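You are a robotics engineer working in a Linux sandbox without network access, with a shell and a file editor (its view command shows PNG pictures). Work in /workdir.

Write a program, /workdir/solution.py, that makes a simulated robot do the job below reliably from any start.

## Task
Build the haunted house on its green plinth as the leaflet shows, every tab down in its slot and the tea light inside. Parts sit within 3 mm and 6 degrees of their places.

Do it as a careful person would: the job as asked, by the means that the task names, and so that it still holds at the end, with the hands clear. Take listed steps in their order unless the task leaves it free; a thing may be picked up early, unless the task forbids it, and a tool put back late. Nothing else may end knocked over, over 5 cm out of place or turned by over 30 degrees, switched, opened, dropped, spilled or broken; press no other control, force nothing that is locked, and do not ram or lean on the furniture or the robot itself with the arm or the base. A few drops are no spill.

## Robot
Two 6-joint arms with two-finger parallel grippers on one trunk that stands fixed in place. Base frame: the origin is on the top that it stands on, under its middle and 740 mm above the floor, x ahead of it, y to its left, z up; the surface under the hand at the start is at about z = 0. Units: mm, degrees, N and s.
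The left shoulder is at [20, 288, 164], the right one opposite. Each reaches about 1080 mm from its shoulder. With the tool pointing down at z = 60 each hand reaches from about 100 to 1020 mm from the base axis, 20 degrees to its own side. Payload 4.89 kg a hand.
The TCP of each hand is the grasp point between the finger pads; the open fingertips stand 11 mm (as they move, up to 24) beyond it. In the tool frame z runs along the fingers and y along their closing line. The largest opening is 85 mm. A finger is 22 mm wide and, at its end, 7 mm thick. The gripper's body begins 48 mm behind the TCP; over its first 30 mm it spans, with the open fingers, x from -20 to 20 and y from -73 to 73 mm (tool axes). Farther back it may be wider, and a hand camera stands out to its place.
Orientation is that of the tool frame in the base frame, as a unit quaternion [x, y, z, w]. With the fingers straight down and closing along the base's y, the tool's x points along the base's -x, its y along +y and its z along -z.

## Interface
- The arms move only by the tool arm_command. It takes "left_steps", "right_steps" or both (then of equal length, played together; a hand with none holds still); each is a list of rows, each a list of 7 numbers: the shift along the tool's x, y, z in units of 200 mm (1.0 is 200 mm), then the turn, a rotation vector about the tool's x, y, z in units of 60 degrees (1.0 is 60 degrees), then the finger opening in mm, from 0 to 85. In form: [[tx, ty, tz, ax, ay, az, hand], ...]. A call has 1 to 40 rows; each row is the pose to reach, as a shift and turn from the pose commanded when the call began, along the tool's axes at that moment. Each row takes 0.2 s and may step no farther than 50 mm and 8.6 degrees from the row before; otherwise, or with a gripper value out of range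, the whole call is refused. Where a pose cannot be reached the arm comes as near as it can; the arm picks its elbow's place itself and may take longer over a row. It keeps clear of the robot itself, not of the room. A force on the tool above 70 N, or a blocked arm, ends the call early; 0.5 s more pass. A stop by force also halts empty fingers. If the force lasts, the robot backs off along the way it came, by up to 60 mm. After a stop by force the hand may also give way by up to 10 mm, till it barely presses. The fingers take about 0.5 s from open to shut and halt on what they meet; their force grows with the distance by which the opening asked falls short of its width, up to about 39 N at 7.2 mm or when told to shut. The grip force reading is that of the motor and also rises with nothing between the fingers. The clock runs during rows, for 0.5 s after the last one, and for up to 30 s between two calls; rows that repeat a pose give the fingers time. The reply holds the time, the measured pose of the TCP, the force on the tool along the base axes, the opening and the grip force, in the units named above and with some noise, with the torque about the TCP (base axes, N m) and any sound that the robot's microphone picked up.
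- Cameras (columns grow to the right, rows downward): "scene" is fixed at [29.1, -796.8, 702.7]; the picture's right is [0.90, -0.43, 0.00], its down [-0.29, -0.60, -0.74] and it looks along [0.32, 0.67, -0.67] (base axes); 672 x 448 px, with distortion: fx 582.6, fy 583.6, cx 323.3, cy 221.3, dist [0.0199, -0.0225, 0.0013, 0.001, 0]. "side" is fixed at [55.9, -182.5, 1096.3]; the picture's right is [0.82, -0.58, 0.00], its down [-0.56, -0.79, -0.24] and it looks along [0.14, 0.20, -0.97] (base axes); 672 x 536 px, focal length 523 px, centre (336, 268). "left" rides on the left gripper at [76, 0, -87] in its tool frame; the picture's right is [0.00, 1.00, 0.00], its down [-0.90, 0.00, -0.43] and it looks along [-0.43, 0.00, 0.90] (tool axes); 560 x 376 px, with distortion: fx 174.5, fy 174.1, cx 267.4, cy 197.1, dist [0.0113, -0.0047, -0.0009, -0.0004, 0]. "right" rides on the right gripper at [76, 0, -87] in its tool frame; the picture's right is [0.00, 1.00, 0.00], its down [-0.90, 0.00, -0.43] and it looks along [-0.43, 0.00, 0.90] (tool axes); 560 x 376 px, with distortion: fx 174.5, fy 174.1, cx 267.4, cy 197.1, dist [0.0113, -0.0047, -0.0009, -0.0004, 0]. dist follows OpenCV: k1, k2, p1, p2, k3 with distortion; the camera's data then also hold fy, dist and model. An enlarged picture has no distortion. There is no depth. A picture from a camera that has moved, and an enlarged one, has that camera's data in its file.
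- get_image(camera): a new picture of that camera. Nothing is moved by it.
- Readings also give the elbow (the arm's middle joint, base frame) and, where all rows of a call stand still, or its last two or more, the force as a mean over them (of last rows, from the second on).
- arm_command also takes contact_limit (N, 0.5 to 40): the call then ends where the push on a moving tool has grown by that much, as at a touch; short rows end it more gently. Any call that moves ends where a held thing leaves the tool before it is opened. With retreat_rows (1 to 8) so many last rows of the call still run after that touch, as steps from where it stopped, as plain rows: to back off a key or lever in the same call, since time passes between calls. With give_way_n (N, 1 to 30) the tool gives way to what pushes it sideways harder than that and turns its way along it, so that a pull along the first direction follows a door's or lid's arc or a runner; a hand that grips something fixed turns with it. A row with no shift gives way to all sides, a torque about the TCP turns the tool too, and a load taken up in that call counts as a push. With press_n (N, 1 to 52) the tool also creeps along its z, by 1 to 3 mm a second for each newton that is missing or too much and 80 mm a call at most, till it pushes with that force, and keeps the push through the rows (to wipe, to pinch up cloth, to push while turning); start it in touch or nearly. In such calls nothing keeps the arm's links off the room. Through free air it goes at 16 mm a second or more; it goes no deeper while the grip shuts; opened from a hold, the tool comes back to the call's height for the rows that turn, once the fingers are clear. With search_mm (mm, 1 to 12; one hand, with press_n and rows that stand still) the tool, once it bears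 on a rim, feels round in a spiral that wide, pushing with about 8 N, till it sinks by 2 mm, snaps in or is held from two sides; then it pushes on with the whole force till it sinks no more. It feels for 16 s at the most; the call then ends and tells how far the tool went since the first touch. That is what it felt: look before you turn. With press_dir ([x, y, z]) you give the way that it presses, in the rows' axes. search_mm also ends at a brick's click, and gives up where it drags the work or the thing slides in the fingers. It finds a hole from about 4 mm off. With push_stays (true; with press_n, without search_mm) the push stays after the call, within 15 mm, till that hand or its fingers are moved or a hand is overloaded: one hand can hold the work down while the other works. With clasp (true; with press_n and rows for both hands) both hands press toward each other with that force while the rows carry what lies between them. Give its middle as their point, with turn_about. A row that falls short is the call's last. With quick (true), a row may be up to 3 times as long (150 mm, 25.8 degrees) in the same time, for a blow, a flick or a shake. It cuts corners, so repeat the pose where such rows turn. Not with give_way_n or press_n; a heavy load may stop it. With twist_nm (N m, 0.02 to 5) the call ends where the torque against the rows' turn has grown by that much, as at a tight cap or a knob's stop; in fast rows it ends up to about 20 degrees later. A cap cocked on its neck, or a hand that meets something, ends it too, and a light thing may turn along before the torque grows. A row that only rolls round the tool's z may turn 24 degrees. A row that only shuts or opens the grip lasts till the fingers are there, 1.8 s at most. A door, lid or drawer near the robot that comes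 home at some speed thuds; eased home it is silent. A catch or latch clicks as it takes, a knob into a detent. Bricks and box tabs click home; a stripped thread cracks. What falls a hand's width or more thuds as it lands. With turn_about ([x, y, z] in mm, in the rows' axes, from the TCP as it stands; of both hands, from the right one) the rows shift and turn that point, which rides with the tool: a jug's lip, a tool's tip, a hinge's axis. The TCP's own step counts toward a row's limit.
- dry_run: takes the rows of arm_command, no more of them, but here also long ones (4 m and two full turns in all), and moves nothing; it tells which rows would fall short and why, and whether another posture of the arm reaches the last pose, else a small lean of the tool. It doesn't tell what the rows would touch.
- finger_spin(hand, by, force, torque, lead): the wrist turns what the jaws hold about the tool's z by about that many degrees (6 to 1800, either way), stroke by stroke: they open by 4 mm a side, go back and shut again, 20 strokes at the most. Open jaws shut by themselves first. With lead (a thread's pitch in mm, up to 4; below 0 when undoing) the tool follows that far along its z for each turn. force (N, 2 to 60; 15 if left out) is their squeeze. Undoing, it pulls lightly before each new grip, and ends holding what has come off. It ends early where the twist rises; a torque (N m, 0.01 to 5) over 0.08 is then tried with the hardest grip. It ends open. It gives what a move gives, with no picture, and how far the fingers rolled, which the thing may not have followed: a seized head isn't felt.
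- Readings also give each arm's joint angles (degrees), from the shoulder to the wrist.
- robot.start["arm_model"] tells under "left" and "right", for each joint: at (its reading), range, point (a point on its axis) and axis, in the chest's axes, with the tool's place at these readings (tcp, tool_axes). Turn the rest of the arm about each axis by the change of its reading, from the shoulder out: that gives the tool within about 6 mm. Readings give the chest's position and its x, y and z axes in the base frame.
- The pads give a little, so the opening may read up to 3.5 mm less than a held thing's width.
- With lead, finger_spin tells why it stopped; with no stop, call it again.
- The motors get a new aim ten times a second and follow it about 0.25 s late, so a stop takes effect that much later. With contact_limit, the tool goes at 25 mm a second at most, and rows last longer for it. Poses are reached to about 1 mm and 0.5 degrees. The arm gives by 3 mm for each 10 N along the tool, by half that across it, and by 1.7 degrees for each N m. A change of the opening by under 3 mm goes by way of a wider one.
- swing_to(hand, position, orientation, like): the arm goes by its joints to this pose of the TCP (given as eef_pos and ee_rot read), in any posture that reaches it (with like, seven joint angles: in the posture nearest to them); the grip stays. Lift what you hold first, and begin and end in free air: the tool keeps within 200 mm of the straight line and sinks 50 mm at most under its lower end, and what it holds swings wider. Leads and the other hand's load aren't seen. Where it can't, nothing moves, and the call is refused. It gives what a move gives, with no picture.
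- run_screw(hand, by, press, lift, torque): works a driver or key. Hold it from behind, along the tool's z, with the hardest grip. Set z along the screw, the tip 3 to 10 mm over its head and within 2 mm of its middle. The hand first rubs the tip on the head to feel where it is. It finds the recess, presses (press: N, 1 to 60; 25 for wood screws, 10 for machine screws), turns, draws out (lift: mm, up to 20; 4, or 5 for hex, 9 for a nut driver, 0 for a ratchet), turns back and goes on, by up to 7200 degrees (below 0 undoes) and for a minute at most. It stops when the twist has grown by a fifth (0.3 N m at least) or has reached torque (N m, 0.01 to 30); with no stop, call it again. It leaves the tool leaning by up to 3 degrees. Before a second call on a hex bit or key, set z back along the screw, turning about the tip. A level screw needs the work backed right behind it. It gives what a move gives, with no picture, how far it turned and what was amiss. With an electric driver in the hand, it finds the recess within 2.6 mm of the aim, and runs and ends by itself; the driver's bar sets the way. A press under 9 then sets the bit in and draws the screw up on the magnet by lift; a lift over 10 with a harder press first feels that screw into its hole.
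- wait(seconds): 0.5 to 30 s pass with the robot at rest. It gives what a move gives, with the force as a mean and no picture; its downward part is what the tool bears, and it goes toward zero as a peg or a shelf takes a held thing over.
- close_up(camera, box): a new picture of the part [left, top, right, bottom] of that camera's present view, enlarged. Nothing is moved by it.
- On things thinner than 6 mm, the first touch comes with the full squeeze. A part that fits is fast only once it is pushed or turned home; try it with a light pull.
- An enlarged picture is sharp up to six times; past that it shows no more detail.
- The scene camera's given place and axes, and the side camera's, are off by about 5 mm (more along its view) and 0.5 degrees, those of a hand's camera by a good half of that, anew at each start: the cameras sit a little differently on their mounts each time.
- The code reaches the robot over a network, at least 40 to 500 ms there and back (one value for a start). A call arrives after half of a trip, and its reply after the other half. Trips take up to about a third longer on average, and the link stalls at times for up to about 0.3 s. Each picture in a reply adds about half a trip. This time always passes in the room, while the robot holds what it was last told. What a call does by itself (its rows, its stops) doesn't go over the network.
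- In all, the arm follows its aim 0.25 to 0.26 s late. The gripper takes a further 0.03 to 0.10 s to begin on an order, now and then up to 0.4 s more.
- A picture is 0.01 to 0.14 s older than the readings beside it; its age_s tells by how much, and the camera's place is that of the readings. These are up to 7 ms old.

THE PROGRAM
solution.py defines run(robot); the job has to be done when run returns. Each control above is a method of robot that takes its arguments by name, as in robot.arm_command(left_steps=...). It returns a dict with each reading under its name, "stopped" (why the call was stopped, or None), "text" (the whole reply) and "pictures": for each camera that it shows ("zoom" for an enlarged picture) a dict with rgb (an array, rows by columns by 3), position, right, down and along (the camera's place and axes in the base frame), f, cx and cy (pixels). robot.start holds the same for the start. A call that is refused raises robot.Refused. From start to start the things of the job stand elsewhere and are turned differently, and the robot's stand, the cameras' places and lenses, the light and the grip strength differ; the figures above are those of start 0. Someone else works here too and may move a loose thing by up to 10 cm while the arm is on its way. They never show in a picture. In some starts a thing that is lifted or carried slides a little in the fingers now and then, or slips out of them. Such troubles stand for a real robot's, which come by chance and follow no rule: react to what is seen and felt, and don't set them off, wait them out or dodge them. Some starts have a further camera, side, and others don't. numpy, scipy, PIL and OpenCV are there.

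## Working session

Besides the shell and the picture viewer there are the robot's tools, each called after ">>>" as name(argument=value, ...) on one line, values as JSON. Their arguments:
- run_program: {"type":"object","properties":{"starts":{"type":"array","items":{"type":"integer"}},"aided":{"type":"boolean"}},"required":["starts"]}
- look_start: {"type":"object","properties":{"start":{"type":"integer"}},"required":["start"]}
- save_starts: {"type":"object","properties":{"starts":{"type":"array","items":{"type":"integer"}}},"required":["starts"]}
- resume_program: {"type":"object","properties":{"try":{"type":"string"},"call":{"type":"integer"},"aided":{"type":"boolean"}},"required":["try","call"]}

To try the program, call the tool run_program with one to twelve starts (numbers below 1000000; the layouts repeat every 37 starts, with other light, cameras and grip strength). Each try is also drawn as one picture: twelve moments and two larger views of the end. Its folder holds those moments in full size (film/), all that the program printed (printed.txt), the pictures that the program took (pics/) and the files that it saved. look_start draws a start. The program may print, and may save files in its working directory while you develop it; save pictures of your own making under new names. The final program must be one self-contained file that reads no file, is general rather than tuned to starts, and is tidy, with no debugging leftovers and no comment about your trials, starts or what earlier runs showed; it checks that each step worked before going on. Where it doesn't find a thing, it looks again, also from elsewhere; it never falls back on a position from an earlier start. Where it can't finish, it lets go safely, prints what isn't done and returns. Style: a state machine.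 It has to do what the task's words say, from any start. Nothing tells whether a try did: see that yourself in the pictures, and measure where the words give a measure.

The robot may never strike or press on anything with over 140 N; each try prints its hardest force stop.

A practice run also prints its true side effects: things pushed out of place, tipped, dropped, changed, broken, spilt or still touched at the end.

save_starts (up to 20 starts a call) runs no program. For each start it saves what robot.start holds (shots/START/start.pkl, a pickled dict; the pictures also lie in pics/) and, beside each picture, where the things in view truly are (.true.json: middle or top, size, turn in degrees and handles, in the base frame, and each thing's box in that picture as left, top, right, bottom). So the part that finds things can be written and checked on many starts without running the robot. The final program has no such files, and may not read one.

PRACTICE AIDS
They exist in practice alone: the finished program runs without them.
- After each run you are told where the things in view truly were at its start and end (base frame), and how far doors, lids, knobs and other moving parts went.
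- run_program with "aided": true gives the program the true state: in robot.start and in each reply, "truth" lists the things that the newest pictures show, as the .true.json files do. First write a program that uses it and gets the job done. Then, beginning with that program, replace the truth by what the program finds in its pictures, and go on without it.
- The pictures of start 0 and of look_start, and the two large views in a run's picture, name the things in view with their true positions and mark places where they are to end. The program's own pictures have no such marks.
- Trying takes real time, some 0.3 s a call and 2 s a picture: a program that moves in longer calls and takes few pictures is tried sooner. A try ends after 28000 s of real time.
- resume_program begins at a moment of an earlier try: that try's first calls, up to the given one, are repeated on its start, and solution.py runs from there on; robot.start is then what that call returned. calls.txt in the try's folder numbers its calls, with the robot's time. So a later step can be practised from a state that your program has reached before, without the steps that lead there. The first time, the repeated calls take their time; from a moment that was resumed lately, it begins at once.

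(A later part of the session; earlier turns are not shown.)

```bash
cd /workdir; cat src/p9_build*
```

```text
# ----------------------------------------------------------------------------------------------------------------------
# The state machine
# ----------------------------------------------------------------------------------------------------------------------

class State(Enum):
    SURVEY = auto()
    NEXT_STEP = auto()
    LOCATE = auto()
    PICK = auto()
    PUSH = auto()
    HAND_OVER = auto()
    CARRY = auto()
    LOWER = auto()
    SEAT = auto()
    RELEASE = auto()
    CHECK = auto()
    REVIEW = auto()
    RECOVER = auto()
    PUT_DOWN = auto()
    STOP = auto()
    DONE = auto()


MOST_TRIES = 8  # how often a state may be entered for one part
MOST_TRIES_IN_HAND = 3
# Parts that pass close by built ones come down a little beside their seats, by this much along the plinth's x and y.
STAND_OFF = {LEFT_WALL: (0, -6), RIGHT_WALL: (0, -6), DOOR_GABLE: (0, -6), GHOST: (8, 0), TREE: (8, 0)}


class Builder:
    """Each state is a method that does its work, checks it and returns the next state, or raises a Setback."""

    def __init__(self, robot):
        self.hands = left, right = Hand(robot, "left", 1), Hand(robot, "right", -1)
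        left.other, right.other = right, left
        self.scene = Scene()
        self.driver = Driver(self.scene)
        self.finder = Finder(self.scene, self.driver, self.hands)
        self.planner = Planner(self.scene, self.hands)
        self.kind = self.hand = self.grasp = self.variant = self.trouble = None
        self.watched = self.reviewed = False
        self.tried, self.tries_in_hand = [], 0

    def run(self):
        state, entries = State.SURVEY, Counter()
        while state is not State.DONE:
            entries[self.kind, state] += 1
            if entries[self.kind, state] > MOST_TRIES * (1 + (state in (State.PICK, State.CARRY, State.RECOVER))):
                state = State.STOP
            try:
                state = getattr(self, state.name.lower())()
            except Exception as trouble:  # a Setback or anything unforeseen: the hands must not be left as they are
                state, self.trouble = State.RECOVER, trouble

    # What the states share

    @property
    def part(self):
        return self.scene.parts[self.kind]

    @property
    def grasp_as_held(self):
        return replace(self.grasp, pose=inverse(self.hand.load.pose))

    @property
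    def sinking(self):
        """How far the part goes down from its first possible touch to its seat."""
        return TAB_DEPTH if self.kind.tab else RING_HEIGHT

    def goal(self, lift=0.0, stand_off=False):
        """The pose of the part over its seat."""
        hemmed_in = self.kind in (LEFT_WALL, RIGHT_WALL) and DOOR_GABLE in self.scene.plinth.seats
        aside = np.multiply(STAND_OFF.get(self.kind, (0, 0)), stand_off and not hemmed_in)
        return self.scene.plinth.pose @ shift(*aside, lift) @ self.variant

    def tool_for(self, pose):
        return pose @ inverse(self.hand.load.pose)

    def offset(self):
        """The held part's shift and turn from its seat, at its foot."""
        foot = shift(z=-TAB_DEPTH * bool(self.kind.tab))
        return untwist(inverse(self.goal() @ foot) @ self.hand.held.pose @ foot)

    def waiting_pose(self):
        """A low pose near its seat at which the held part has room to spare, and from which it can come in level."""
        hand, choices = self.hand, []
        asides = np.array([shift(), *(shift(*place) for radius in (20, 40) for place in arc(radius, 0, 315, 8))])
        for lift in range(50, 200, 30):
            over = self.tool_for(self.goal(lift, True))
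            for aside in asides:
                room = self.scene.room(hand.posture_at(np.array([aside @ over, *line(aside @ over, over, 10)])))
                if room.min() >= min(room[-1], 8):
                    choices.append((lift / 15 + length(aside[:3, 3]) / 30 - min(room[0], 20), aside @ over))
        return min(choices, key=lambda choice: choice[0])[1] @ hand.load.pose

    def watch(self, tool, then=()):
        """Takes the free hand's camera to where it sees the held part when the tool is at a pose."""
        points = apply(tool, self.hand.load.points)
        self.watched = self.driver.face(self.hand.other, points, (42, 60), 270, facing=tool[:3, 1],
                                        beside=[tool, *then])

    def pictures(self, points, margin):
        return [hand.photograph(points, margin) for hand in (self.hand, self.hand.other)[:1 + self.watched]]

    def pictures_on_plinth(self, body):
        """Pictures of a body over or in its seat, placed by the plinth."""
        plinth = self.scene.plinth
        round_seat = np.clip(rectangle(110, 110, *self.kind.seat[:2, 3]), (-105, -80), (105, 80))
        pictures = self.pictures(np.concatenate([body.points, apply(plinth.pose, np.c_[round_seat, np.zeros(4)])]), 8)
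        self.finder.anchor(pictures, [body])
        return pictures

    def take(self, hand, grasp, pose):
        """From a hand's place before a part: looks at it once more, comes in and closes the fingers on it."""
        upright, clear = np.abs(pose[2, :3]), grasp.depth + 25
        match = fit(self.kind.shape, pose, [hand.photograph(apply(pose, self.kind.shape.points), 15)],
                    np.r_[1.5 - upright, 0.5 + 0.5 * upright], self.scene.kit(self.part))
        if not match:
            raise Setback("it is no longer where it was")
        tool, before = match.pose @ grasp.pose, hand.aim
        if hand.move(tool @ shift(z=-clear)) and hand.move(tool @ shift(z=-2), 10, contact_limit=5):
            hand.settle(tool, 0.6)
            hand.set_grip(0)
        if hand.grip > 0 or not -4.0 < hand.opening - grasp.width < 2.0:
            hand.let_go(grasp.opening, length(before[:3, 3] - hand.aim[:3, 3]))
            raise Setback("the fingers did not get hold of it")
        error = untwist(inverse(hand.pose) @ tool) * (1, 0, 1, 0, 1, 0)
        hand.load = Body(self.kind.shape, twist(error) @ inverse(grasp.pose))
        self.hand, self.grasp = hand, grasp

    def align(self, lift, tolerance):
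        """Lines the part up over its seat, by as many small moves as the arm's coarse steps need."""
        for attempt in range(6):
            if not self.hand.move(self.tool_for(self.goal(lift + 0.7 * (attempt % 3))), 5.0, contact_limit=6):
                raise Setback("it met something over its seat")
            x, y, _, _, _, yaw = np.abs(self.offset())
            if x < 0.8 and y + np.radians(yaw) * self.kind.tab < tolerance + 0.06 * attempt:
                break
            foot = self.goal(lift - TAB_DEPTH * bool(self.kind.tab))
            self.hand.aim = foot @ twist(self.offset() * (0.5, 0.5, 0, 0, 0, 0.5)) @ inverse(foot) @ self.hand.aim

    # The states

    def survey(self):
        self.finder.survey()
        return State.NEXT_STEP

    def next_step(self):
        self.kind = next((kind for kind in STEPS if kind not in self.scene.plinth.seats), None)
        if self.kind in (ROOF, None) and not self.reviewed:
            return State.REVIEW
        return State.LOCATE if self.kind else State.STOP

    def locate(self):
        self.hand = None
        if not self.finder.examine(self.kind):
            raise Setback("it was not found")
        seat = self.scene.seat_taken(self.kind, self.part.pose)
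        if seat is None:
            return State.PICK
        self.scene.plinth.seats[self.kind] = seat
        return State.NEXT_STEP

    def pick(self):
        while not (plan := self.planner.picking(self.kind, self.tried)):
            if not self.scene.flatten_cloths(self.part):
                return State.PUSH
        self.hand, self.tries_in_hand = plan.hand, 0
        hand, grasp, tool = plan.hand, plan.grasp, plan.pose @ plan.grasp.pose
        self.tried.append((hand.side, tool))
        self.driver.open_to(hand, grasp.opening)
        if not (self.driver.go(hand, tool @ shift(z=-grasp.depth - 25), ways_near(tool, grasp))
                and hand.reaches([tool @ shift(z=1), shift(z=20) @ tool, shift(z=60) @ tool])):
            self.tried += [(hand.side, tool)] * 2
            self.trouble = "the hand did not get to it"
            self.driver.rest(hand)
            return State.PICK
        self.take(hand, grasp, plan.pose)
        self.scene.take_out(self.kind)
        self.scene.restore_cloths()
        self.finder.searched, self.finder.doubted = [], []
        free = shift(z=20) @ hand.aim
        if not hand.follow([*line(hand.aim, free, 5), *line(free, shift(z=40) @ free, 14)]):
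            raise Setback("it did not come free")
        return State.CARRY if plan.direct else State.HAND_OVER

    def push(self):
        """Pushes a part that no grasp has room for to free table, with the shut fingertips."""
        if self.scene.stand_of(self.kind) or not self.finder.examine(self.kind, SURE_SUPPORT):
            raise Setback("no grasp has room")
        hand, start, move = self.planner.pushing(self.part)
        self.hand = hand
        self.driver.open_to(hand, 0.0)
        if not (self.driver.go(hand, shift(z=50) @ start, [start, move @ start]) and hand.move(start, contact_limit=4)):
            raise Setback("the hand did not get to it")
        hand.move(shift(z=-11) @ start, 2, contact_limit=3)
        hand.move(shift(z=1.5) @ hand.aim)
        hand.move(move @ hand.aim, 10, contact_limit=6)
        self.part.pose = move @ self.part.pose
        return State.RECOVER

    def hand_over(self):
        """Passes the part to the other hand, which takes it as its seat needs."""
        giver, taker = self.hand, self.hand.other
        self.watch(giver.aim)
        self.finder.measure_load(giver, self.pictures(giver.held.points, 30))
        held = self.grasp_as_held
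        plan = self.planner.handover(giver, self.kind, held)
        if not plan:
            return State.PUT_DOWN
        self.driver.open_to(taker, plan.grasp.opening)
        self.watched = True
        if not (self.driver.go(giver, self.tool_for(plan.pose))
                and self.driver.go_alone(taker, plan.pose @ plan.grasp.pose @ shift(z=-HANDOVER_BACK))):
            raise Setback("the hands did not get together")
        self.finder.measure_load(giver, self.pictures(giver.held.points, 20))
        if length(giver.held.points - apply(plan.pose, self.kind.shape.points)).max() > 12:
            return State.HAND_OVER
        self.take(taker, plan.grasp, giver.held.pose)
        if not giver.let_go(held.opening, HANDOVER_BACK):
            raise Setback("the fingers did not come clear")
        return State.CARRY

    def carry(self):
        """Brings the part near its seat, and measures how it sits in the fingers."""
        hand, scene = self.hand, self.scene
        plan = self.planner.seating(hand, self.kind, self.grasp_as_held)
        if not plan:
            return State.HAND_OVER
        self.variant = inverse(scene.plinth.pose) @ plan.pose
        waiting, ways = self.waiting_pose(), ways_near(self.tool_for(plan.pose), self.grasp)
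        if not self.driver.go(hand, self.tool_for(waiting), ways):
            raise Setback("the hand did not get to its seat")
        self.watch(hand.aim, ways)
        self.finder.measure_load(hand, self.pictures_on_plinth(hand.held))
        slid = length(hand.held.points - apply(waiting, self.kind.shape.points)).max() > 6
        return State.CARRY if slid else State.LOWER

    def lower(self):
        """Brings the part just over its seat, and measures it against the plinth."""
        hand, low = self.hand, self.tool_for(self.goal(self.sinking + 15, True))
        self.watch(low, ways_near(self.tool_for(self.goal()), self.grasp))
        if not hand.follow([*line(hand.aim, at_height(low, hand.aim[2, 3])),
                            *line(at_height(low, hand.aim[2, 3]), low, 15)], contact_limit=5):
            raise Setback("it met something on its way down")
        self.finder.measure_load(hand, self.pictures_on_plinth(hand.held))
        return State.SEAT

    def seat(self):
        hand, tab = self.hand, self.kind.tab
        force = 9 if tab else 4
        self.align(self.sinking + 2.5, 0.3 if tab else 0.5)
        hand.press_down(4, 8)
        hand.bear_down(force)
        if tab and self.offset()[2] > TAB_DEPTH - 2.5:
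            hand.press_down(8, 2, search_mm=3)
            hand.bear_down(force)
        if 1.5 < self.offset()[2] < self.sinking - 2.5:
            hand.press_down(2 * force, 4)
            self.finder.measure_load(hand, self.pictures_on_plinth(hand.held))
        if self.offset()[2] > 2.0:
            raise Setback("it does not go down into its seat")
        return State.RELEASE

    def release(self):
        self.scene.plinth.seats[self.kind], self.part.pose, self.reviewed = self.variant, self.goal(), False
        if not self.hand.let_go(self.grasp.opening, self.grasp.depth + 25):
            raise Setback("the fingers did not come clear")
        return State.CHECK

    def check(self):
        match, in_place = self.finder.measure_seated(self.kind, self.pictures_on_plinth(self.part))
        return State.NEXT_STEP if match and in_place else State.REVIEW

    def review(self):
        """Looks at what is built, as far as the roof leaves it within reach. What is amiss counts as not built."""
        plinth, self.hand = self.scene.plinth, None
        pictures = self.finder.close_views(Body(plinth.loaded_shape, plinth.pose).points, 3, 320.0)
        self.finder.anchor(pictures)
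        for kind in STEPS[STEPS.index(ROOF) * (ROOF in plinth.seats):]:
            if kind in plinth.seats:
                match, in_place = self.finder.measure_seated(kind, pictures)
                if match.count > 60 and (match.support < 0.4 or match.support > 0.65 and not in_place):
                    self.scene.take_out(kind, match.pose)
                    self.trouble = f"the {kind.name} is not in its place"
        self.reviewed = True
        return State.NEXT_STEP

    def recover(self):
        """Backs away, looks at the table anew and takes the step up again from where things are."""
        if not self.finder.calibrated:
            return State.SURVEY
        hand, places = self.hand, []
        if hand:
            places.append(self.scene.plinth.centre if hand.load else hand.pose[:3, 3])
            if not hand.move(shift(z=np.clip(280 - hand.aim[2, 3], 1, 70)) @ hand.aim, 12, contact_limit=15):
                hand.move(hand.aim @ shift(z=-60), 12, contact_limit=15)
        if self.kind and not (hand and hand.load) and not self.scene.stand_of(self.kind):
            places = self.finder.widen_search(self.part, places)
        self.finder.survey(places)
        if hand and hand.load:
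            self.tries_in_hand += 1
            return State.CARRY if self.tries_in_hand < MOST_TRIES_IN_HAND else State.PUT_DOWN
        return State.REVIEW if self.scene.plinth.seats else State.NEXT_STEP

    def put_down(self):
        """Lays the held part on free table."""
        hand = self.hand
        if not any(self.driver.go(hand, pose) for pose in self.planner.setting_down(hand)[:20]):
            raise Setback("there is no free place to put it down")
        hand.move(shift(z=-40) @ hand.aim, 8, contact_limit=4)
        self.part.pose = hand.held.pose
        hand.let_go(max(self.grasp.opening, hand.opening + 10), self.grasp.depth + 25)
        return State.RECOVER

    def stop(self):
        """Lets go, takes the hands clear and tells how the job stands."""
        with suppress(Exception):
            if self.hand and self.hand.load:
                self.put_down()
        for hand in self.hands:
            with suppress(Exception):
                self.driver.rest(hand)
        missing = [kind.name for kind in STEPS if kind not in self.scene.plinth.seats]
        print(f"Not done: {', '.join(missing)} ({self.trouble})." if missing else "The haunted house is built.")
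        return State.DONE


def run(robot):
    Builder(robot).run()
```

```bash
cd /workdir; cat src/p6_scene.py src/p7_grasp.py
```

```text
# ----------------------------------------------------------------------------------------------------------------------
# The scene, and moving through it
# ----------------------------------------------------------------------------------------------------------------------

TRAVEL_HEIGHT = 310.0
ARM_GAP, LEAST_ARM_GAP = 32.0, 25.0
# Places for the left hand that leave the other arm ever more room, each with the trouble of getting there.
HOMES = [(0.0, (400, 300, 330)), (0.7, (400, 540, 330)), (1.2, (300, 700, 330)), (1.5, (260, 150, 550)),
         (1.8, (120, 230, 440))]
# Both from the middle of the leaflet's foot: the leaning sheet, and the wall behind it with its cupboard.
LEAFLET = Shape(Prism(rectangle(420, 297, 0, 148.5), 2, "white", shift(z=5) @ turn(y=30) @ turn(z=90)))
WALL = Shape(Prism([(195, 0), (300, 0), (300, 990), (-90, 990), (-90, 790), (195, 790)], 1600, "white"))
CLOTHS = [Shape(*(Prism([(-100, 0), (100, 0), (50, 125), (-50, 125)], 130, colour, turn(z=yaw)) for yaw in (0, 90)))
          for colour in ("purple", "orange")]


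@dataclass(eq=False)
class Stand(Body):
    """The plinth or a holder, with the seats of the parts that stand in it."""
    seats: dict = field(default_factory=dict)

    @property
    def loaded_shape(self):
        parts = [prism.moved(seat) for kind, seat in self.seats.items() for prism in kind.shape.prisms]
        return Shape(*self.shape.prisms, *parts)


class Scene:
    """Where things are known to be. A body without a pose is lost or in a hand."""

    def __init__(self):
        self.table = 0.0
        self.plinth = Stand(PLINTH)
        self.stands = [self.plinth, *(Stand(HOLDER, seats=dict(seats)) for seats in HOLDER_SEATS)]
        self.parts = {kind: Body(kind.shape) for kind in STEPS}
        self.leaflet, self.wall = Body(LEAFLET), Body(WALL)
        self.cloths = [Body(shape) for shape in CLOTHS]

    def kit(self, without=None):
        return [body for body in [*self.stands, *self.parts.values()] if body.pose is not None and body is not without]

    def obstacles(self, without=None):
        return self.kit(without) + [body for body in (self.leaflet, self.wall, *self.cloths) if body.pose is not None]

    def seat(self, kind):
        return self.plinth.pose @ kind.seat

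    def seat_taken(self, kind, pose):
        """The variant of its seat on the plinth that a part at this pose sits in, if it does."""
        for seat in kind.variants(kind.seat):
            error = untwist(inverse(self.plinth.pose @ seat) @ pose)
            if length(error[:3]) < 2.2 and length(error[3:5]) < 4 and abs(error[5]) < 5.5:
                return seat
        return None

    def stand_of(self, kind):
        return next((stand for stand in self.stands if kind in stand.seats), None)

    def put_stand(self, stand, pose):
        stand.pose = pose
        for kind, seat in stand.seats.items():
            self.parts[kind].pose = pose @ seat

    def take_out(self, kind, pose=None):
        """Notes that a part stands in no slot any more."""
        for stand in self.stands:
            stand.seats.pop(kind, None)
        self.parts[kind].pose = pose

    def flatten_cloths(self, body):
        """Takes the heaps of cloth by a body to be lower than thought so far; says whether there are any."""
        near = [cloth for cloth in self.cloths if cloth.pose is not None and cloth.distance(body.points).min() < 60]
        for cloth in near:
            cloth.pose = shift(z=-30) @ cloth.pose
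        return bool(near)

    def restore_cloths(self):
        for cloth in self.cloths:
            if cloth.pose is not None:
                cloth.pose = at_height(cloth.pose, 0.0)

    def gaps(self, centres, radii, without=None):
        """For each row of spheres, the least gap to the table and the things on it, up to 40 mm."""
        gaps = np.minimum(centres[..., 2] - radii - self.table, 40.0)
        for body in self.obstacles(without):
            near = length(centres - body.centre) - radii < body.shape.radius + 40
            if near.any():
                reach = np.broadcast_to(radii, near.shape)[near]
                gaps[near] = np.minimum(gaps[near], body.distance(centres[near]) - reach)
        return gaps.min(-1)

    def room(self, posture, without=None):
        """For each pose, the least room that arm and load have."""
        moving = posture.berths > 0
        gaps = self.gaps(posture.spheres[:, moving], posture.berths[moving], without)
        return np.minimum(gaps, posture.own_room() + 5)


def usual_stops(hand, start, target):
    """Lists of poses to pass through from one pose to another, the plainest and lowest first."""
    lowest = max(start[2, 3], target[2, 3])
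    highest = max(lowest, TRAVEL_HEIGHT)
    heights = np.linspace(lowest, highest, 4) if hand.load else [highest]
    overs = [[at_height(start, height), at_height(target, height)] for height in heights]
    middle = (start[:3, 3] + target[:3, 3]) / 2
    homes = [tool_pose([max(middle[0], 370), middle[1], highest]), tool_pose([400, 220 * hand.side, highest + 30])]
    return [[], *overs, *([overs[-1][0], home, overs[-1][1]] for home in homes)]


def roundabout_stops(hand, start, target):
    """Lists of poses for where the usual ways are barred: up and away from the arm's foot, then by a random place."""
    random = np.random.default_rng(0)
    for outward in (0, 150) * 45:
        first, last = (shift(*random.uniform(0, outward) * unit(pose[:2, 3] - ARM_FOOT[:2] * (1, hand.side)),
                             random.uniform(0, max(260 - pose[2, 3], 0))) @ pose for pose in (start, target))
        middle = (first, last)[random.integers(2)].copy()
        middle[:3, 3] = (first + last)[:3, 3] / 2 + random.normal(0, (70, 70, 40))
        yield [first, middle, last]


def way_through(hand, stops):
    """Close-set poses from a hand's aim through the stops, turning the way round that keeps its wrist in range."""
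    way = [hand.aim[None]]
    for stop in stops:
        if np.abs(stop - way[-1][-1]).max() > 1e-6:
            legs = [line(way[-1][-1], stop, 13.0, extra) for extra in (0, 360, -360)]
            way.append(min(legs, key=lambda leg: np.abs(np.diff(
                hand.posture_at(np.concatenate([way[-1][-1:], leg])).roll)).sum()))
    return np.concatenate(way)


def paced(way, room, stride):
    """The poses of a way to send to the arm: all of them near things and at corners, and fewer in free air."""
    slow = room < 15
    slow[1:-1] |= length(np.diff(way[:, :3, 3], 2, axis=0)) > 1
    kept = [0]
    for k in range(1, len(way)):
        if slow[k - 1:k + 2].any() or k - kept[-1] == stride or k == len(way) - 1:
            kept.append(k)
    return way[kept]


class Driver:
    """Takes the hands through the scene, clear of it and of each other."""

    def __init__(self, scene):
        self.scene = scene

    def low_stops(self, hand, target):
        """Poses over the straight way to a target, each only as high as the things under it need."""
        way, lifts = way_through(hand, [target]), np.arange(0, 200, 15)
        room = np.array([self.scene.room(hand.posture_at(shift(z=lift) @ way)) for lift in lifts])
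        needed = lifts[np.argmax(np.minimum(room, 22) - lifts[:, None] / 100, 0)]
        apart = np.abs(np.subtract.outer(range(len(way)), range(len(way))))
        sloped = (needed - 20 * np.maximum(apart - 1, 0)).max(1)
        return [shift(z=lift) @ pose for lift, pose in zip(sloped, way)][::2]

    def route(self, hand, target, past=None):
        """The plainest way to the target that has room, also beside a posture of the other arm if one is given."""
        usual, ranked = usual_stops(hand, hand.aim, target), []
        if hand.load:
            usual.insert(1, self.low_stops(hand, target))
        for rank, stops in enumerate([*usual, *roundabout_stops(hand, hand.aim, target)]):
            if ranked and (min(ranked)[0] < 1 or rank >= len(usual) and min(ranked)[0] < rank / 4 + 4):
                break
            way = way_through(hand, [*stops, target])
            posture = hand.posture_at(way)
            room = self.scene.room(posture)
            distance = np.minimum(length(way[:, :3, 3] - way[0, :3, 3]), length(way[:, :3, 3] - way[-1, :3, 3]))
            wanted = np.minimum(np.minimum(room[0], room[-1]) + 0.2 * distance - 1, 15)
            apart = posture.gap_to(past or hand.other.posture)
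            blocked = apart.min() < min(ARM_GAP, apart[0], max(apart[-1], LEAST_ARM_GAP))
            if room.min() > min(room[0], 1) - 1 and not (blocked and past):
                cost = max((wanted - room).max(), 0) + 3 * blocked + 0.1 * rank
                ranked.append((cost, rank, paced(way, room, 2 if hand.load else 3)))
        return min(ranked)[2] if ranked else None

    def parking(self, hand, swept):
        """Poses of a hand that keep its arm clear of the other arm's postures, the handiest first."""
        places = [*itertools.product((260, 340, 430), (230, 320, 420, 540, 700), (330, 440)), *dict(HOMES).values()]
        poses = [tool_pose([x, y * hand.side, z], yaw) for x, y, z in places for yaw in (0, yaw_and_lean(hand.aim)[0])]
        room = self.scene.room(hand.posture_at(np.array(poses)))
        ranked = []
        for pose in itertools.compress(poses, room > 8):
            gap = swept.gap_to(hand.posture_at(pose)).min()
            if gap > LEAST_ARM_GAP:
                ranked.append((length(untwist(inverse(hand.aim) @ pose)) - 12 * min(gap, 80), len(ranked), pose))
        return [pose for _, _, pose in sorted(ranked)]

    def make_way(self, hand, poses):
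        """Moves the other arm if it stands where this hand's arm has to go; says whether the way is free."""
        swept = hand.posture_at(poses)
        return (hand.gap_to_other(swept).min() > ARM_GAP + 8
                or any(self.go_alone(hand.other, pose) for pose in self.parking(hand.other, swept)[:6])
                or hand.gap_to_other(swept).min() > LEAST_ARM_GAP)

    def go_alone(self, hand, target):
        """Takes a hand to a pose in free air while the other stays as it stands; says whether it got there."""
        way = self.route(hand, target, hand.other.posture)
        return way is not None and hand.follow(way[1:])

    def go(self, hand, target, then=()):
        """The same, but the other arm makes way, also for the poses that are to follow."""
        way = self.route(hand, target)
        if way is None:
            return False
        if self.make_way(hand, np.array([*way, *then])):
            return hand.follow(way[1:])
        return self.make_way(hand, np.array([hand.aim, target, *then])) and self.go_alone(hand, target)

    def rest(self, hand):
        self.go(hand, tool_pose([380, 300 * hand.side, 340]))

    def open_to(self, hand, opening):
        """Sets the fingers of an empty hand, at a place where they have room to move."""
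        if abs(hand.opening - opening) > 2:
            sweep = [Posture(hand.side, hand.aim, each) for each in np.linspace(hand.opening, opening, 5)]
            if min(self.scene.room(posture)[0] for posture in sweep) < 3:
                self.rest(hand)
            hand.set_grip(opening)
        if abs(hand.opening - opening) > 5:
            raise Setback("the fingers do not move freely")

    def face(self, hand, points, slants, distance, asides=(0, 50, -50), earlier=(), facing=None, without=None,
             beside=None):
        """Takes a hand's camera to a good view of the points: unlike the earlier pictures, and along facing.

        Beside lists poses that the other arm needs room for, first that of the picture; it is then not moved."""
        centre, poses, rays = (points.min(0) + points.max(0)) / 2, [], []
        for azimuth, slant, aside in itertools.product(range(0, 360, 20), slants, asides):
            rays.append(apply(turn(z=azimuth) @ turn(y=slant), UP))
            pose = turn(z=azimuth + 180) @ turn(y=-max(slant - 22, 0)) @ turn(z=aside) @ DOWN
            poses.append(shift(*(centre + distance * rays[-1] - apply(pose, CAMERA_MOUNT[:3, 3]))) @ pose)
        poses, rays, alone = np.array(poses), np.array(rays), beside is not None
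        posture = hand.posture_at(poses)
        room = self.scene.room(posture)
        others = [hand.other.posture_at(pose) for pose in (*(beside if alone else ()), hand.other.pose)]
        apart = np.min([posture.gap_to(other) for other in others], 0) > ARM_GAP + 8
        score = np.minimum(room, 25) / 50 + 0.4 * apart - np.abs(posture.roll - hand.posture.roll) / 500
        score -= length(poses[:, :3, 3] - hand.pose[:3, 3]) / 800
        if facing is not None:
            score += 3 * np.minimum(np.abs(rays @ facing), 0.6)
        if earlier:
            before = unit(np.array([picture.pose[:3, 3] for picture in earlier]) - centre)
            score += 2 * np.minimum(length(rays[:, None] - before).min(1), 0.9)
        usable = np.flatnonzero((room > 8) & (apart | (not alone)))
        usable = usable[np.argsort(-score[usable])][:60]
        points, bodies = points[::len(points) // 40 + 1], self.scene.obstacles(without)
        for k in usable:
            eye = centre + distance * rays[k]
            hidden = [body.hides(eye, points) for body in bodies
                      if segment_distance(body.centre, eye, centre) < body.shape.radius + 60]
            hidden.append(behind(np.c_[posture.arm[k], posture.arm_radii], eye, points))
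            if alone or apart[k]:
                hidden.append(behind(others[0].balls, eye, points))
            score[k] -= 4 * np.any(hidden, 0).mean()
        go = self.go_alone if alone else self.go
        return any(go(hand, poses[k]) for k in usable[np.argsort(-score[usable])][:10])


# ----------------------------------------------------------------------------------------------------------------------
# Choosing how to hold a part
# ----------------------------------------------------------------------------------------------------------------------

PAD = np.array([(x, 0.0, -back) for x in np.linspace(-10.5, 10.5, 15) for back in np.arange(0.5, 35, 1.5)])
MOST_LEAN = 62.0
HANDOVER_COST = 2.5
HANDOVER_BACK = 90.0


@dataclass(eq=False)
class Grasp:
    """The tool's pose in a part's frame, the width held, the opening to come with and how deep the fingers go."""
    pose: np.ndarray
    width: float
    opening: float
    depth: float
    cost: float = 0.0


def grasp_at(kind, hold, tip):
    """The grasp whose fingertips end at a pose in the frame of a hold, if the pads bear and the gripper is clear."""
    width = 2 * hold.half
    bearing = PAD[hold.outline_distance(apply(tip, PAD)) < 0]
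    if len(bearing) < 7:
        return None
    pose, spheres = hold.frame @ tip @ shift(z=-fingertip(width)), gripper_spheres(width)
    ends = np.array(list(itertools.product(np.linspace(-11, 11, 9), (-width / 2 - 2, width / 2 + 2), [0])))
    if kind.shape.distance(apply(hold.frame @ tip, ends)).min() < 1.2:
        return None
    if (kind.shape.distance(apply(pose, spheres[:, :3])) - spheres[:, 3] < np.where(spheres[:, 3] < 8, -0.8, 2)).any():
        return None
    points = apply(inverse(hold.frame @ tip), kind.shape.points)
    passed = points[(np.abs(points[:, 0]) < 13) & (points[:, 2] < 0.5)]
    widest = max(width, 2 * np.abs(passed[:, 1]).max(initial=0))
    if widest > 77:
        return None
    firmness = np.sqrt(bearing.var(0).sum()) / np.sqrt(PAD.var(0).sum())
    middle = apply(hold.frame @ tip, bearing.mean(0))
    cost = -2 * np.log(firmness) + length(middle[:2]) / 15 + abs(bearing[:, 0].mean()) / 8 + middle[2] / 300
    return Grasp(pose, width, min(widest + 18, 85), -passed[:, 2].min(initial=0), cost)


@functools.cache
def grasps_of(kind):
    grasps = []
    for hold in kind.holds:
        middle = (hold.low + hold.high) / 2
        for angle, aside in itertools.product(range(0, 360, 15), (-14, -7, 0, 7, 14)):
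            axis = shift(*middle) @ turn(y=angle) @ shift(aside) @ DOWN
            reach = np.arange(-90, 90, 0.5)
            across = apply(axis, np.stack(np.broadcast_arrays(np.linspace(-11, 11, 12)[:, None], 0, reach), -1))
            inside = reach[(hold.outline_distance(across) < 0).any(0)]
            for depth in (4.5, 6.5, 8.5, 11, 14, 19, 26, 34, 44, 56):
                if len(inside) and depth < np.ptp(inside) + 4:
                    grasps.append(grasp_at(kind, hold, axis @ shift(z=inside[0] + depth)))
    grasps = [grasp for grasp in grasps if grasp]
    grasps += [replace(grasp, pose=grasp.pose @ turn(z=180)) for grasp in grasps]
    turns = kind.variants(np.eye(4))
    return list({min(map(tuple, (turns @ grasp.pose).round(2).reshape(-1, 16))): grasp for grasp in grasps}.values())


def lean_cost(tools):
    lean = np.degrees(np.arccos(np.clip(-tools[..., 2, 2], -1, 1)))
    return np.where(lean < MOST_LEAN, lean / 40, np.inf)


def ways_near(tool, grasp):
    """The poses through which a hand comes to a grasp or leaves it, empty or with the part."""
    backs = [tool @ shift(z=-back) for back in (12, 25, grasp.depth + 25)]
    return np.array([tool, *backs, *(shift(z=lift) @ tool for lift in (20, 45, 80, 130))])


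def gripper_gap(first, second):
    """The least gap between two grippers that come to, hold and leave the same part."""
    def swept(grasp):
        stages = [(0, grasp.width), (0, grasp.opening), (15, grasp.opening), (35, grasp.opening)]
        spheres = np.concatenate([gripper_spheres(opening) - (0, 0, back, 0) for back, opening in stages])
        return apply(grasp.pose, spheres[:, :3]), spheres[:, 3]

    (centres, radii), (other_centres, other_radii) = swept(first), swept(second)
    return (cdist(centres, other_centres) - radii[:, None] - other_radii).min()


def alike(tool, other):
    return length(tool[:3, 3] - other[:3, 3]) < 20 and np.abs(tool - other)[:3, :3].max() < 0.24


def shortfall(room, wanted=8.0):
    return np.maximum(wanted - room, 0) ** 2 / 40


@functools.cache
def parked(side, x, y, z):
    return Posture(side, tool_pose([x, y * side, z]), 85)


def detour_cost(side, swept, most):
    """What it takes to have the other arm out of the way of an arm's postures."""
    best = np.inf
    for cost, place in HOMES:
        if cost < min(best, most):
            gap = swept.gap_to(parked(-side, *place)).min()
            best = min(best, cost + shortfall(gap, ARM_GAP + 2) if gap > LEAST_ARM_GAP + 1 else np.inf)
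    return best


@dataclass(eq=False)
class Plan:
    """Which hand takes a part and how, and the part's pose at that moment."""
    cost: float
    hand: Hand = None
    grasp: Grasp = None
    pose: np.ndarray = None
    direct: bool = True

    def __bool__(self):
        return self.hand is not None


class Planner:
    """Finds grasps that have room both where a part is and where it has to go."""

    def __init__(self, scene, hands):
        self.scene, self.hands = scene, hands

    def holding(self, hand, kind, grasp, pose, most=np.inf, least_room=1.5, tried=()):
        """The plan to hold a part at that variant of a pose which costs least, if it costs less than most.

        Tried lists the side and the tool's pose of earlier attempts; it costs more to do the like again."""
        variants, body, best = kind.variants(pose), self.scene.parts[kind], Plan(np.inf)
        variants = variants[lean_cost(variants @ grasp.pose) < most]
        if not len(variants):
            return best
        tools = variants @ grasp.pose
        shut = Posture(hand.side, tools, grasp.width)
        tight = self.scene.room(shut, body)
        costs = lean_cost(tools) + np.abs(shut.roll) / 900
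        costs[(tight < least_room) | (shut.own_room() < 0)] = np.inf
        costs += [2.0 * sum(side == hand.side and alike(tool, other) for side, other in tried) for tool in tools]
        for k in np.argsort(costs + shortfall(tight)):
            if costs[k] + shortfall(tight[k]) >= most:
                break
            swept = Posture(hand.side, ways_near(tools[k], grasp), grasp.opening)
            wide = self.scene.room(swept, body)
            cost = costs[k] + shortfall(min(tight[k], wide[0])) + shortfall(wide[1:].min()) / 2
            if wide[0] > least_room and wide[1:].min() > (least_room + 1.5) / 2 and cost < most:
                cost += detour_cost(hand.side, swept, most - cost)
                if cost < most:
                    best, most = Plan(cost, hand, grasp, variants[k]), cost
        return best

    def seating(self, hand, kind, grasp, most=np.inf):
        return self.holding(hand, kind, grasp, self.scene.seat(kind), most)

    @staticmethod
    def candidates(kind, poses):
        """A part's grasps with the least that each can cost at these poses, the cheapest first."""
        grasps = grasps_of(kind)
        tools, costs = np.array([grasp.pose for grasp in grasps]), np.array([grasp.cost for grasp in grasps])
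        for pose in poses:
            costs += lean_cost(kind.variants(pose)[:, None] @ tools).min(0)
        return [(costs[k], grasps[k]) for k in np.argsort(costs) if np.isfinite(costs[k])]

    def picking(self, kind, tried):
        """The best plan to pick a part up: to take it straight to its seat, or to hand it over on the way."""
        source, best = self.scene.parts[kind].pose, Plan(np.inf)
        for direct, poses, extra in ((True, [source, self.scene.seat(kind)], 0.0), (False, [source], HANDOVER_COST)):
            ahead = 0.3  # how much more than its least a plan is taken to cost
            for (least, grasp), hand in itertools.product(self.candidates(kind, poses), self.hands):
                if least + extra + ahead >= best.cost:
                    break
                cost = grasp.cost + extra + 0.3 * (hand.side * source[1, 3] < 0)
                plan = self.holding(hand, kind, grasp, source, best.cost - cost, -2.5, tried)
                if not plan:
                    continue
                cost += plan.cost
                sequel = (self.seating if direct else self.handover)(hand, kind, grasp, best.cost - cost)
                if sequel:
                    best = replace(plan, cost=cost + sequel.cost, direct=direct)
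                    ahead = max(0.3, (plan.cost + sequel.cost) * (not direct) - 1.5)
        return best

    def handover(self, giver, kind, held, most=np.inf):
        """The best plan for the other hand to take a part over in the air, if it costs less than most."""
        best = Plan(most)
        for least, grasp in self.candidates(kind, [self.scene.seat(kind)]):
            if least >= best.cost - 0.5:
                break
            turned = [replace(grasp, pose=pose @ grasp.pose) for pose in kind.variants(np.eye(4))]
            gap, grasp = max(((gripper_gap(held, each), each) for each in turned), key=lambda pair: pair[0])
            cost = grasp.cost + shortfall(gap, 12) if gap > 4 else np.inf
            if cost < best.cost:
                cost += self.seating(giver.other, kind, grasp, best.cost - cost).cost
            if cost < best.cost and (pose := self.meeting(giver, kind, held, grasp)) is not None:
                best = Plan(cost, giver.other, grasp, pose)
        return best

    def meeting(self, giver, kind, held, grasp):
        """A pose of the part at which both hands can hold it, low and over free table if that can be."""
        backs = -held.pose[:3, 2], -grasp.pose[:3, 2]
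        upward, toward_giver = unit(backs[0] + backs[1]), unit(backs[0] - backs[1])
        level = shift()
        level[:3, :3] = np.cross(toward_giver, upward), toward_giver, upward
        turns = np.array([turn(z=heading + 90 - 90 * giver.side) @ turn(x=lean) @ level @ shift(*-kind.shape.centre)
                          for heading in (0, 30, -30, 60, -60) for lean in (0, 20, -20)])
        places = np.array(list(itertools.product((260, 330, 400), range(-210, 211, 70), (110, 170, 250))), float)
        poses = np.concatenate([shift(*place) @ turns for place in places])
        costs = np.repeat(places[:, 2] / 100 + np.abs(places[:, 1]) / 400
                          + np.maximum(200 - length((places - self.scene.plinth.centre)[:, :2]), 0) / 50, len(turns))
        load, back = Body(kind.shape, inverse(held.pose)), shift(z=-HANDOVER_BACK)
        stages = [(giver.side, held.pose, held.opening, load), (-giver.side, grasp.pose, grasp.opening, None),
                  (giver.side, held.pose @ back, held.opening, None), (-giver.side, grasp.pose @ back, grasp.opening, None)]
        for side, tool, opening, cargo in stages:
            room = self.scene.room(Posture(side, poses @ tool, opening, cargo), self.scene.parts[kind])
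            poses, costs = poses[room > 12], (costs + shortfall(room, 25) / 4)[room > 12]
            if not len(poses):
                return None
        for pose in poses[np.argsort(costs)][:40]:
            gives, takes, left, comes = (Posture(side, pose @ tool, opening, cargo) for side, tool, opening, cargo in stages)
            if min(comes.gap_to(gives), left.gap_to(takes)) > ARM_GAP + 4:
                return pose
        return None

    def freeing_moves(self, body):
        """Level moves that take a body to free table within easy reach, the best first."""
        scene, points = self.scene, body.points[::3]
        moves = np.array([(*place, 0) for radius in (50, 90, 140) for place in arc(radius)])
        gaps = np.array([scene.gaps(points + share * moves[:, None], 0.0, body) for share in np.linspace(0, 1, 9)])
        moves = moves[gaps.min(0) > np.minimum(gaps[0], 0) - 5]
        ends = (points + moves[:, None]) * (1, 1, 0) + 10 * UP
        free = np.min([other.distance(ends).min(1) for other in scene.obstacles(body)], 0)
        tools = np.array([tool_pose(body.centre + move + 20 * UP) for move in moves])
        handy = Posture(1 if body.centre[1] > 0 else -1, tools, 50).own_room()
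        return moves[np.argsort(length(moves) / 20 - np.minimum(free, 40) - np.clip(handy, -80, 30) / 2)]

    def pushing(self, body):
        """A hand, its pose with the shut fingertips just over an edge of a body, and a push that frees the body."""
        spheres, leans = gripper_spheres(0), [(0, 0), *arc(20, 0, 315, 8), *arc(40, 0, 315, 8)]
        tools = np.array([tool_pose((0, 0, 0), yaw, lean) for lean in leans for yaw in range(0, 360, 45)])
        tools = tools @ shift(z=-fingertip(0))
        tools[:, 2, 3] -= [(apply(tool, spheres[:, :3])[:, 2] - spheres[:, 3]).min() for tool in tools]
        for move in self.freeing_moves(body):
            ahead, offsets = unit(move), body.points - body.centre
            edge = body.points[np.argmin(offsets @ (ahead - 0.1 * UP) + 2 * np.abs(offsets @ np.cross(UP, ahead)))]
            starts, push = shift(*(edge - 18 * ahead + 4 * UP)) @ tools, move + 8 * ahead
            stages = np.array([shift(*(share * push + lift * UP)) for share in (0, 0.3, 0.6, 1) for lift in (0, 50)])
            for hand in self.hands:
                room = [self.scene.room(Posture(hand.side, stage @ starts, 0), body) for stage in stages]
                for start in starts[np.min([*room, self.scene.room(Posture(hand.side, starts, 0))], 0) > 3]:
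                    if np.isfinite(detour_cost(hand.side, Posture(hand.side, stages @ start, 0), np.inf)):
                        return hand, start, shift(*push)
        raise Setback("no grasp has room")

    def setting_down(self, hand):
        """Poses of a hand that hold its load just over free table, the best first."""
        held = hand.held
        lowest = min(held.points[:, 2].min(), (hand.posture.hand[0, :, 2] - hand.posture.hand_radii).min())
        moves = np.array([(x - held.centre[0], y - held.centre[1], self.scene.table + 30 - lowest)
                          for x in range(160, 421, 30) for y in range(-560, 561, 30)])
        poses = np.array([shift(*move) @ hand.pose for move in moves])
        low = np.repeat(held.points[None, ::6], len(moves), 0) + moves[:, None]
        low[..., 2] = self.scene.table + 45
        costs = length(moves[:, :2]) / 30 - np.minimum(self.scene.room(hand.posture_at(poses)), 27)
        return poses[np.argsort(costs - self.scene.gaps(low, 0.0))]
```

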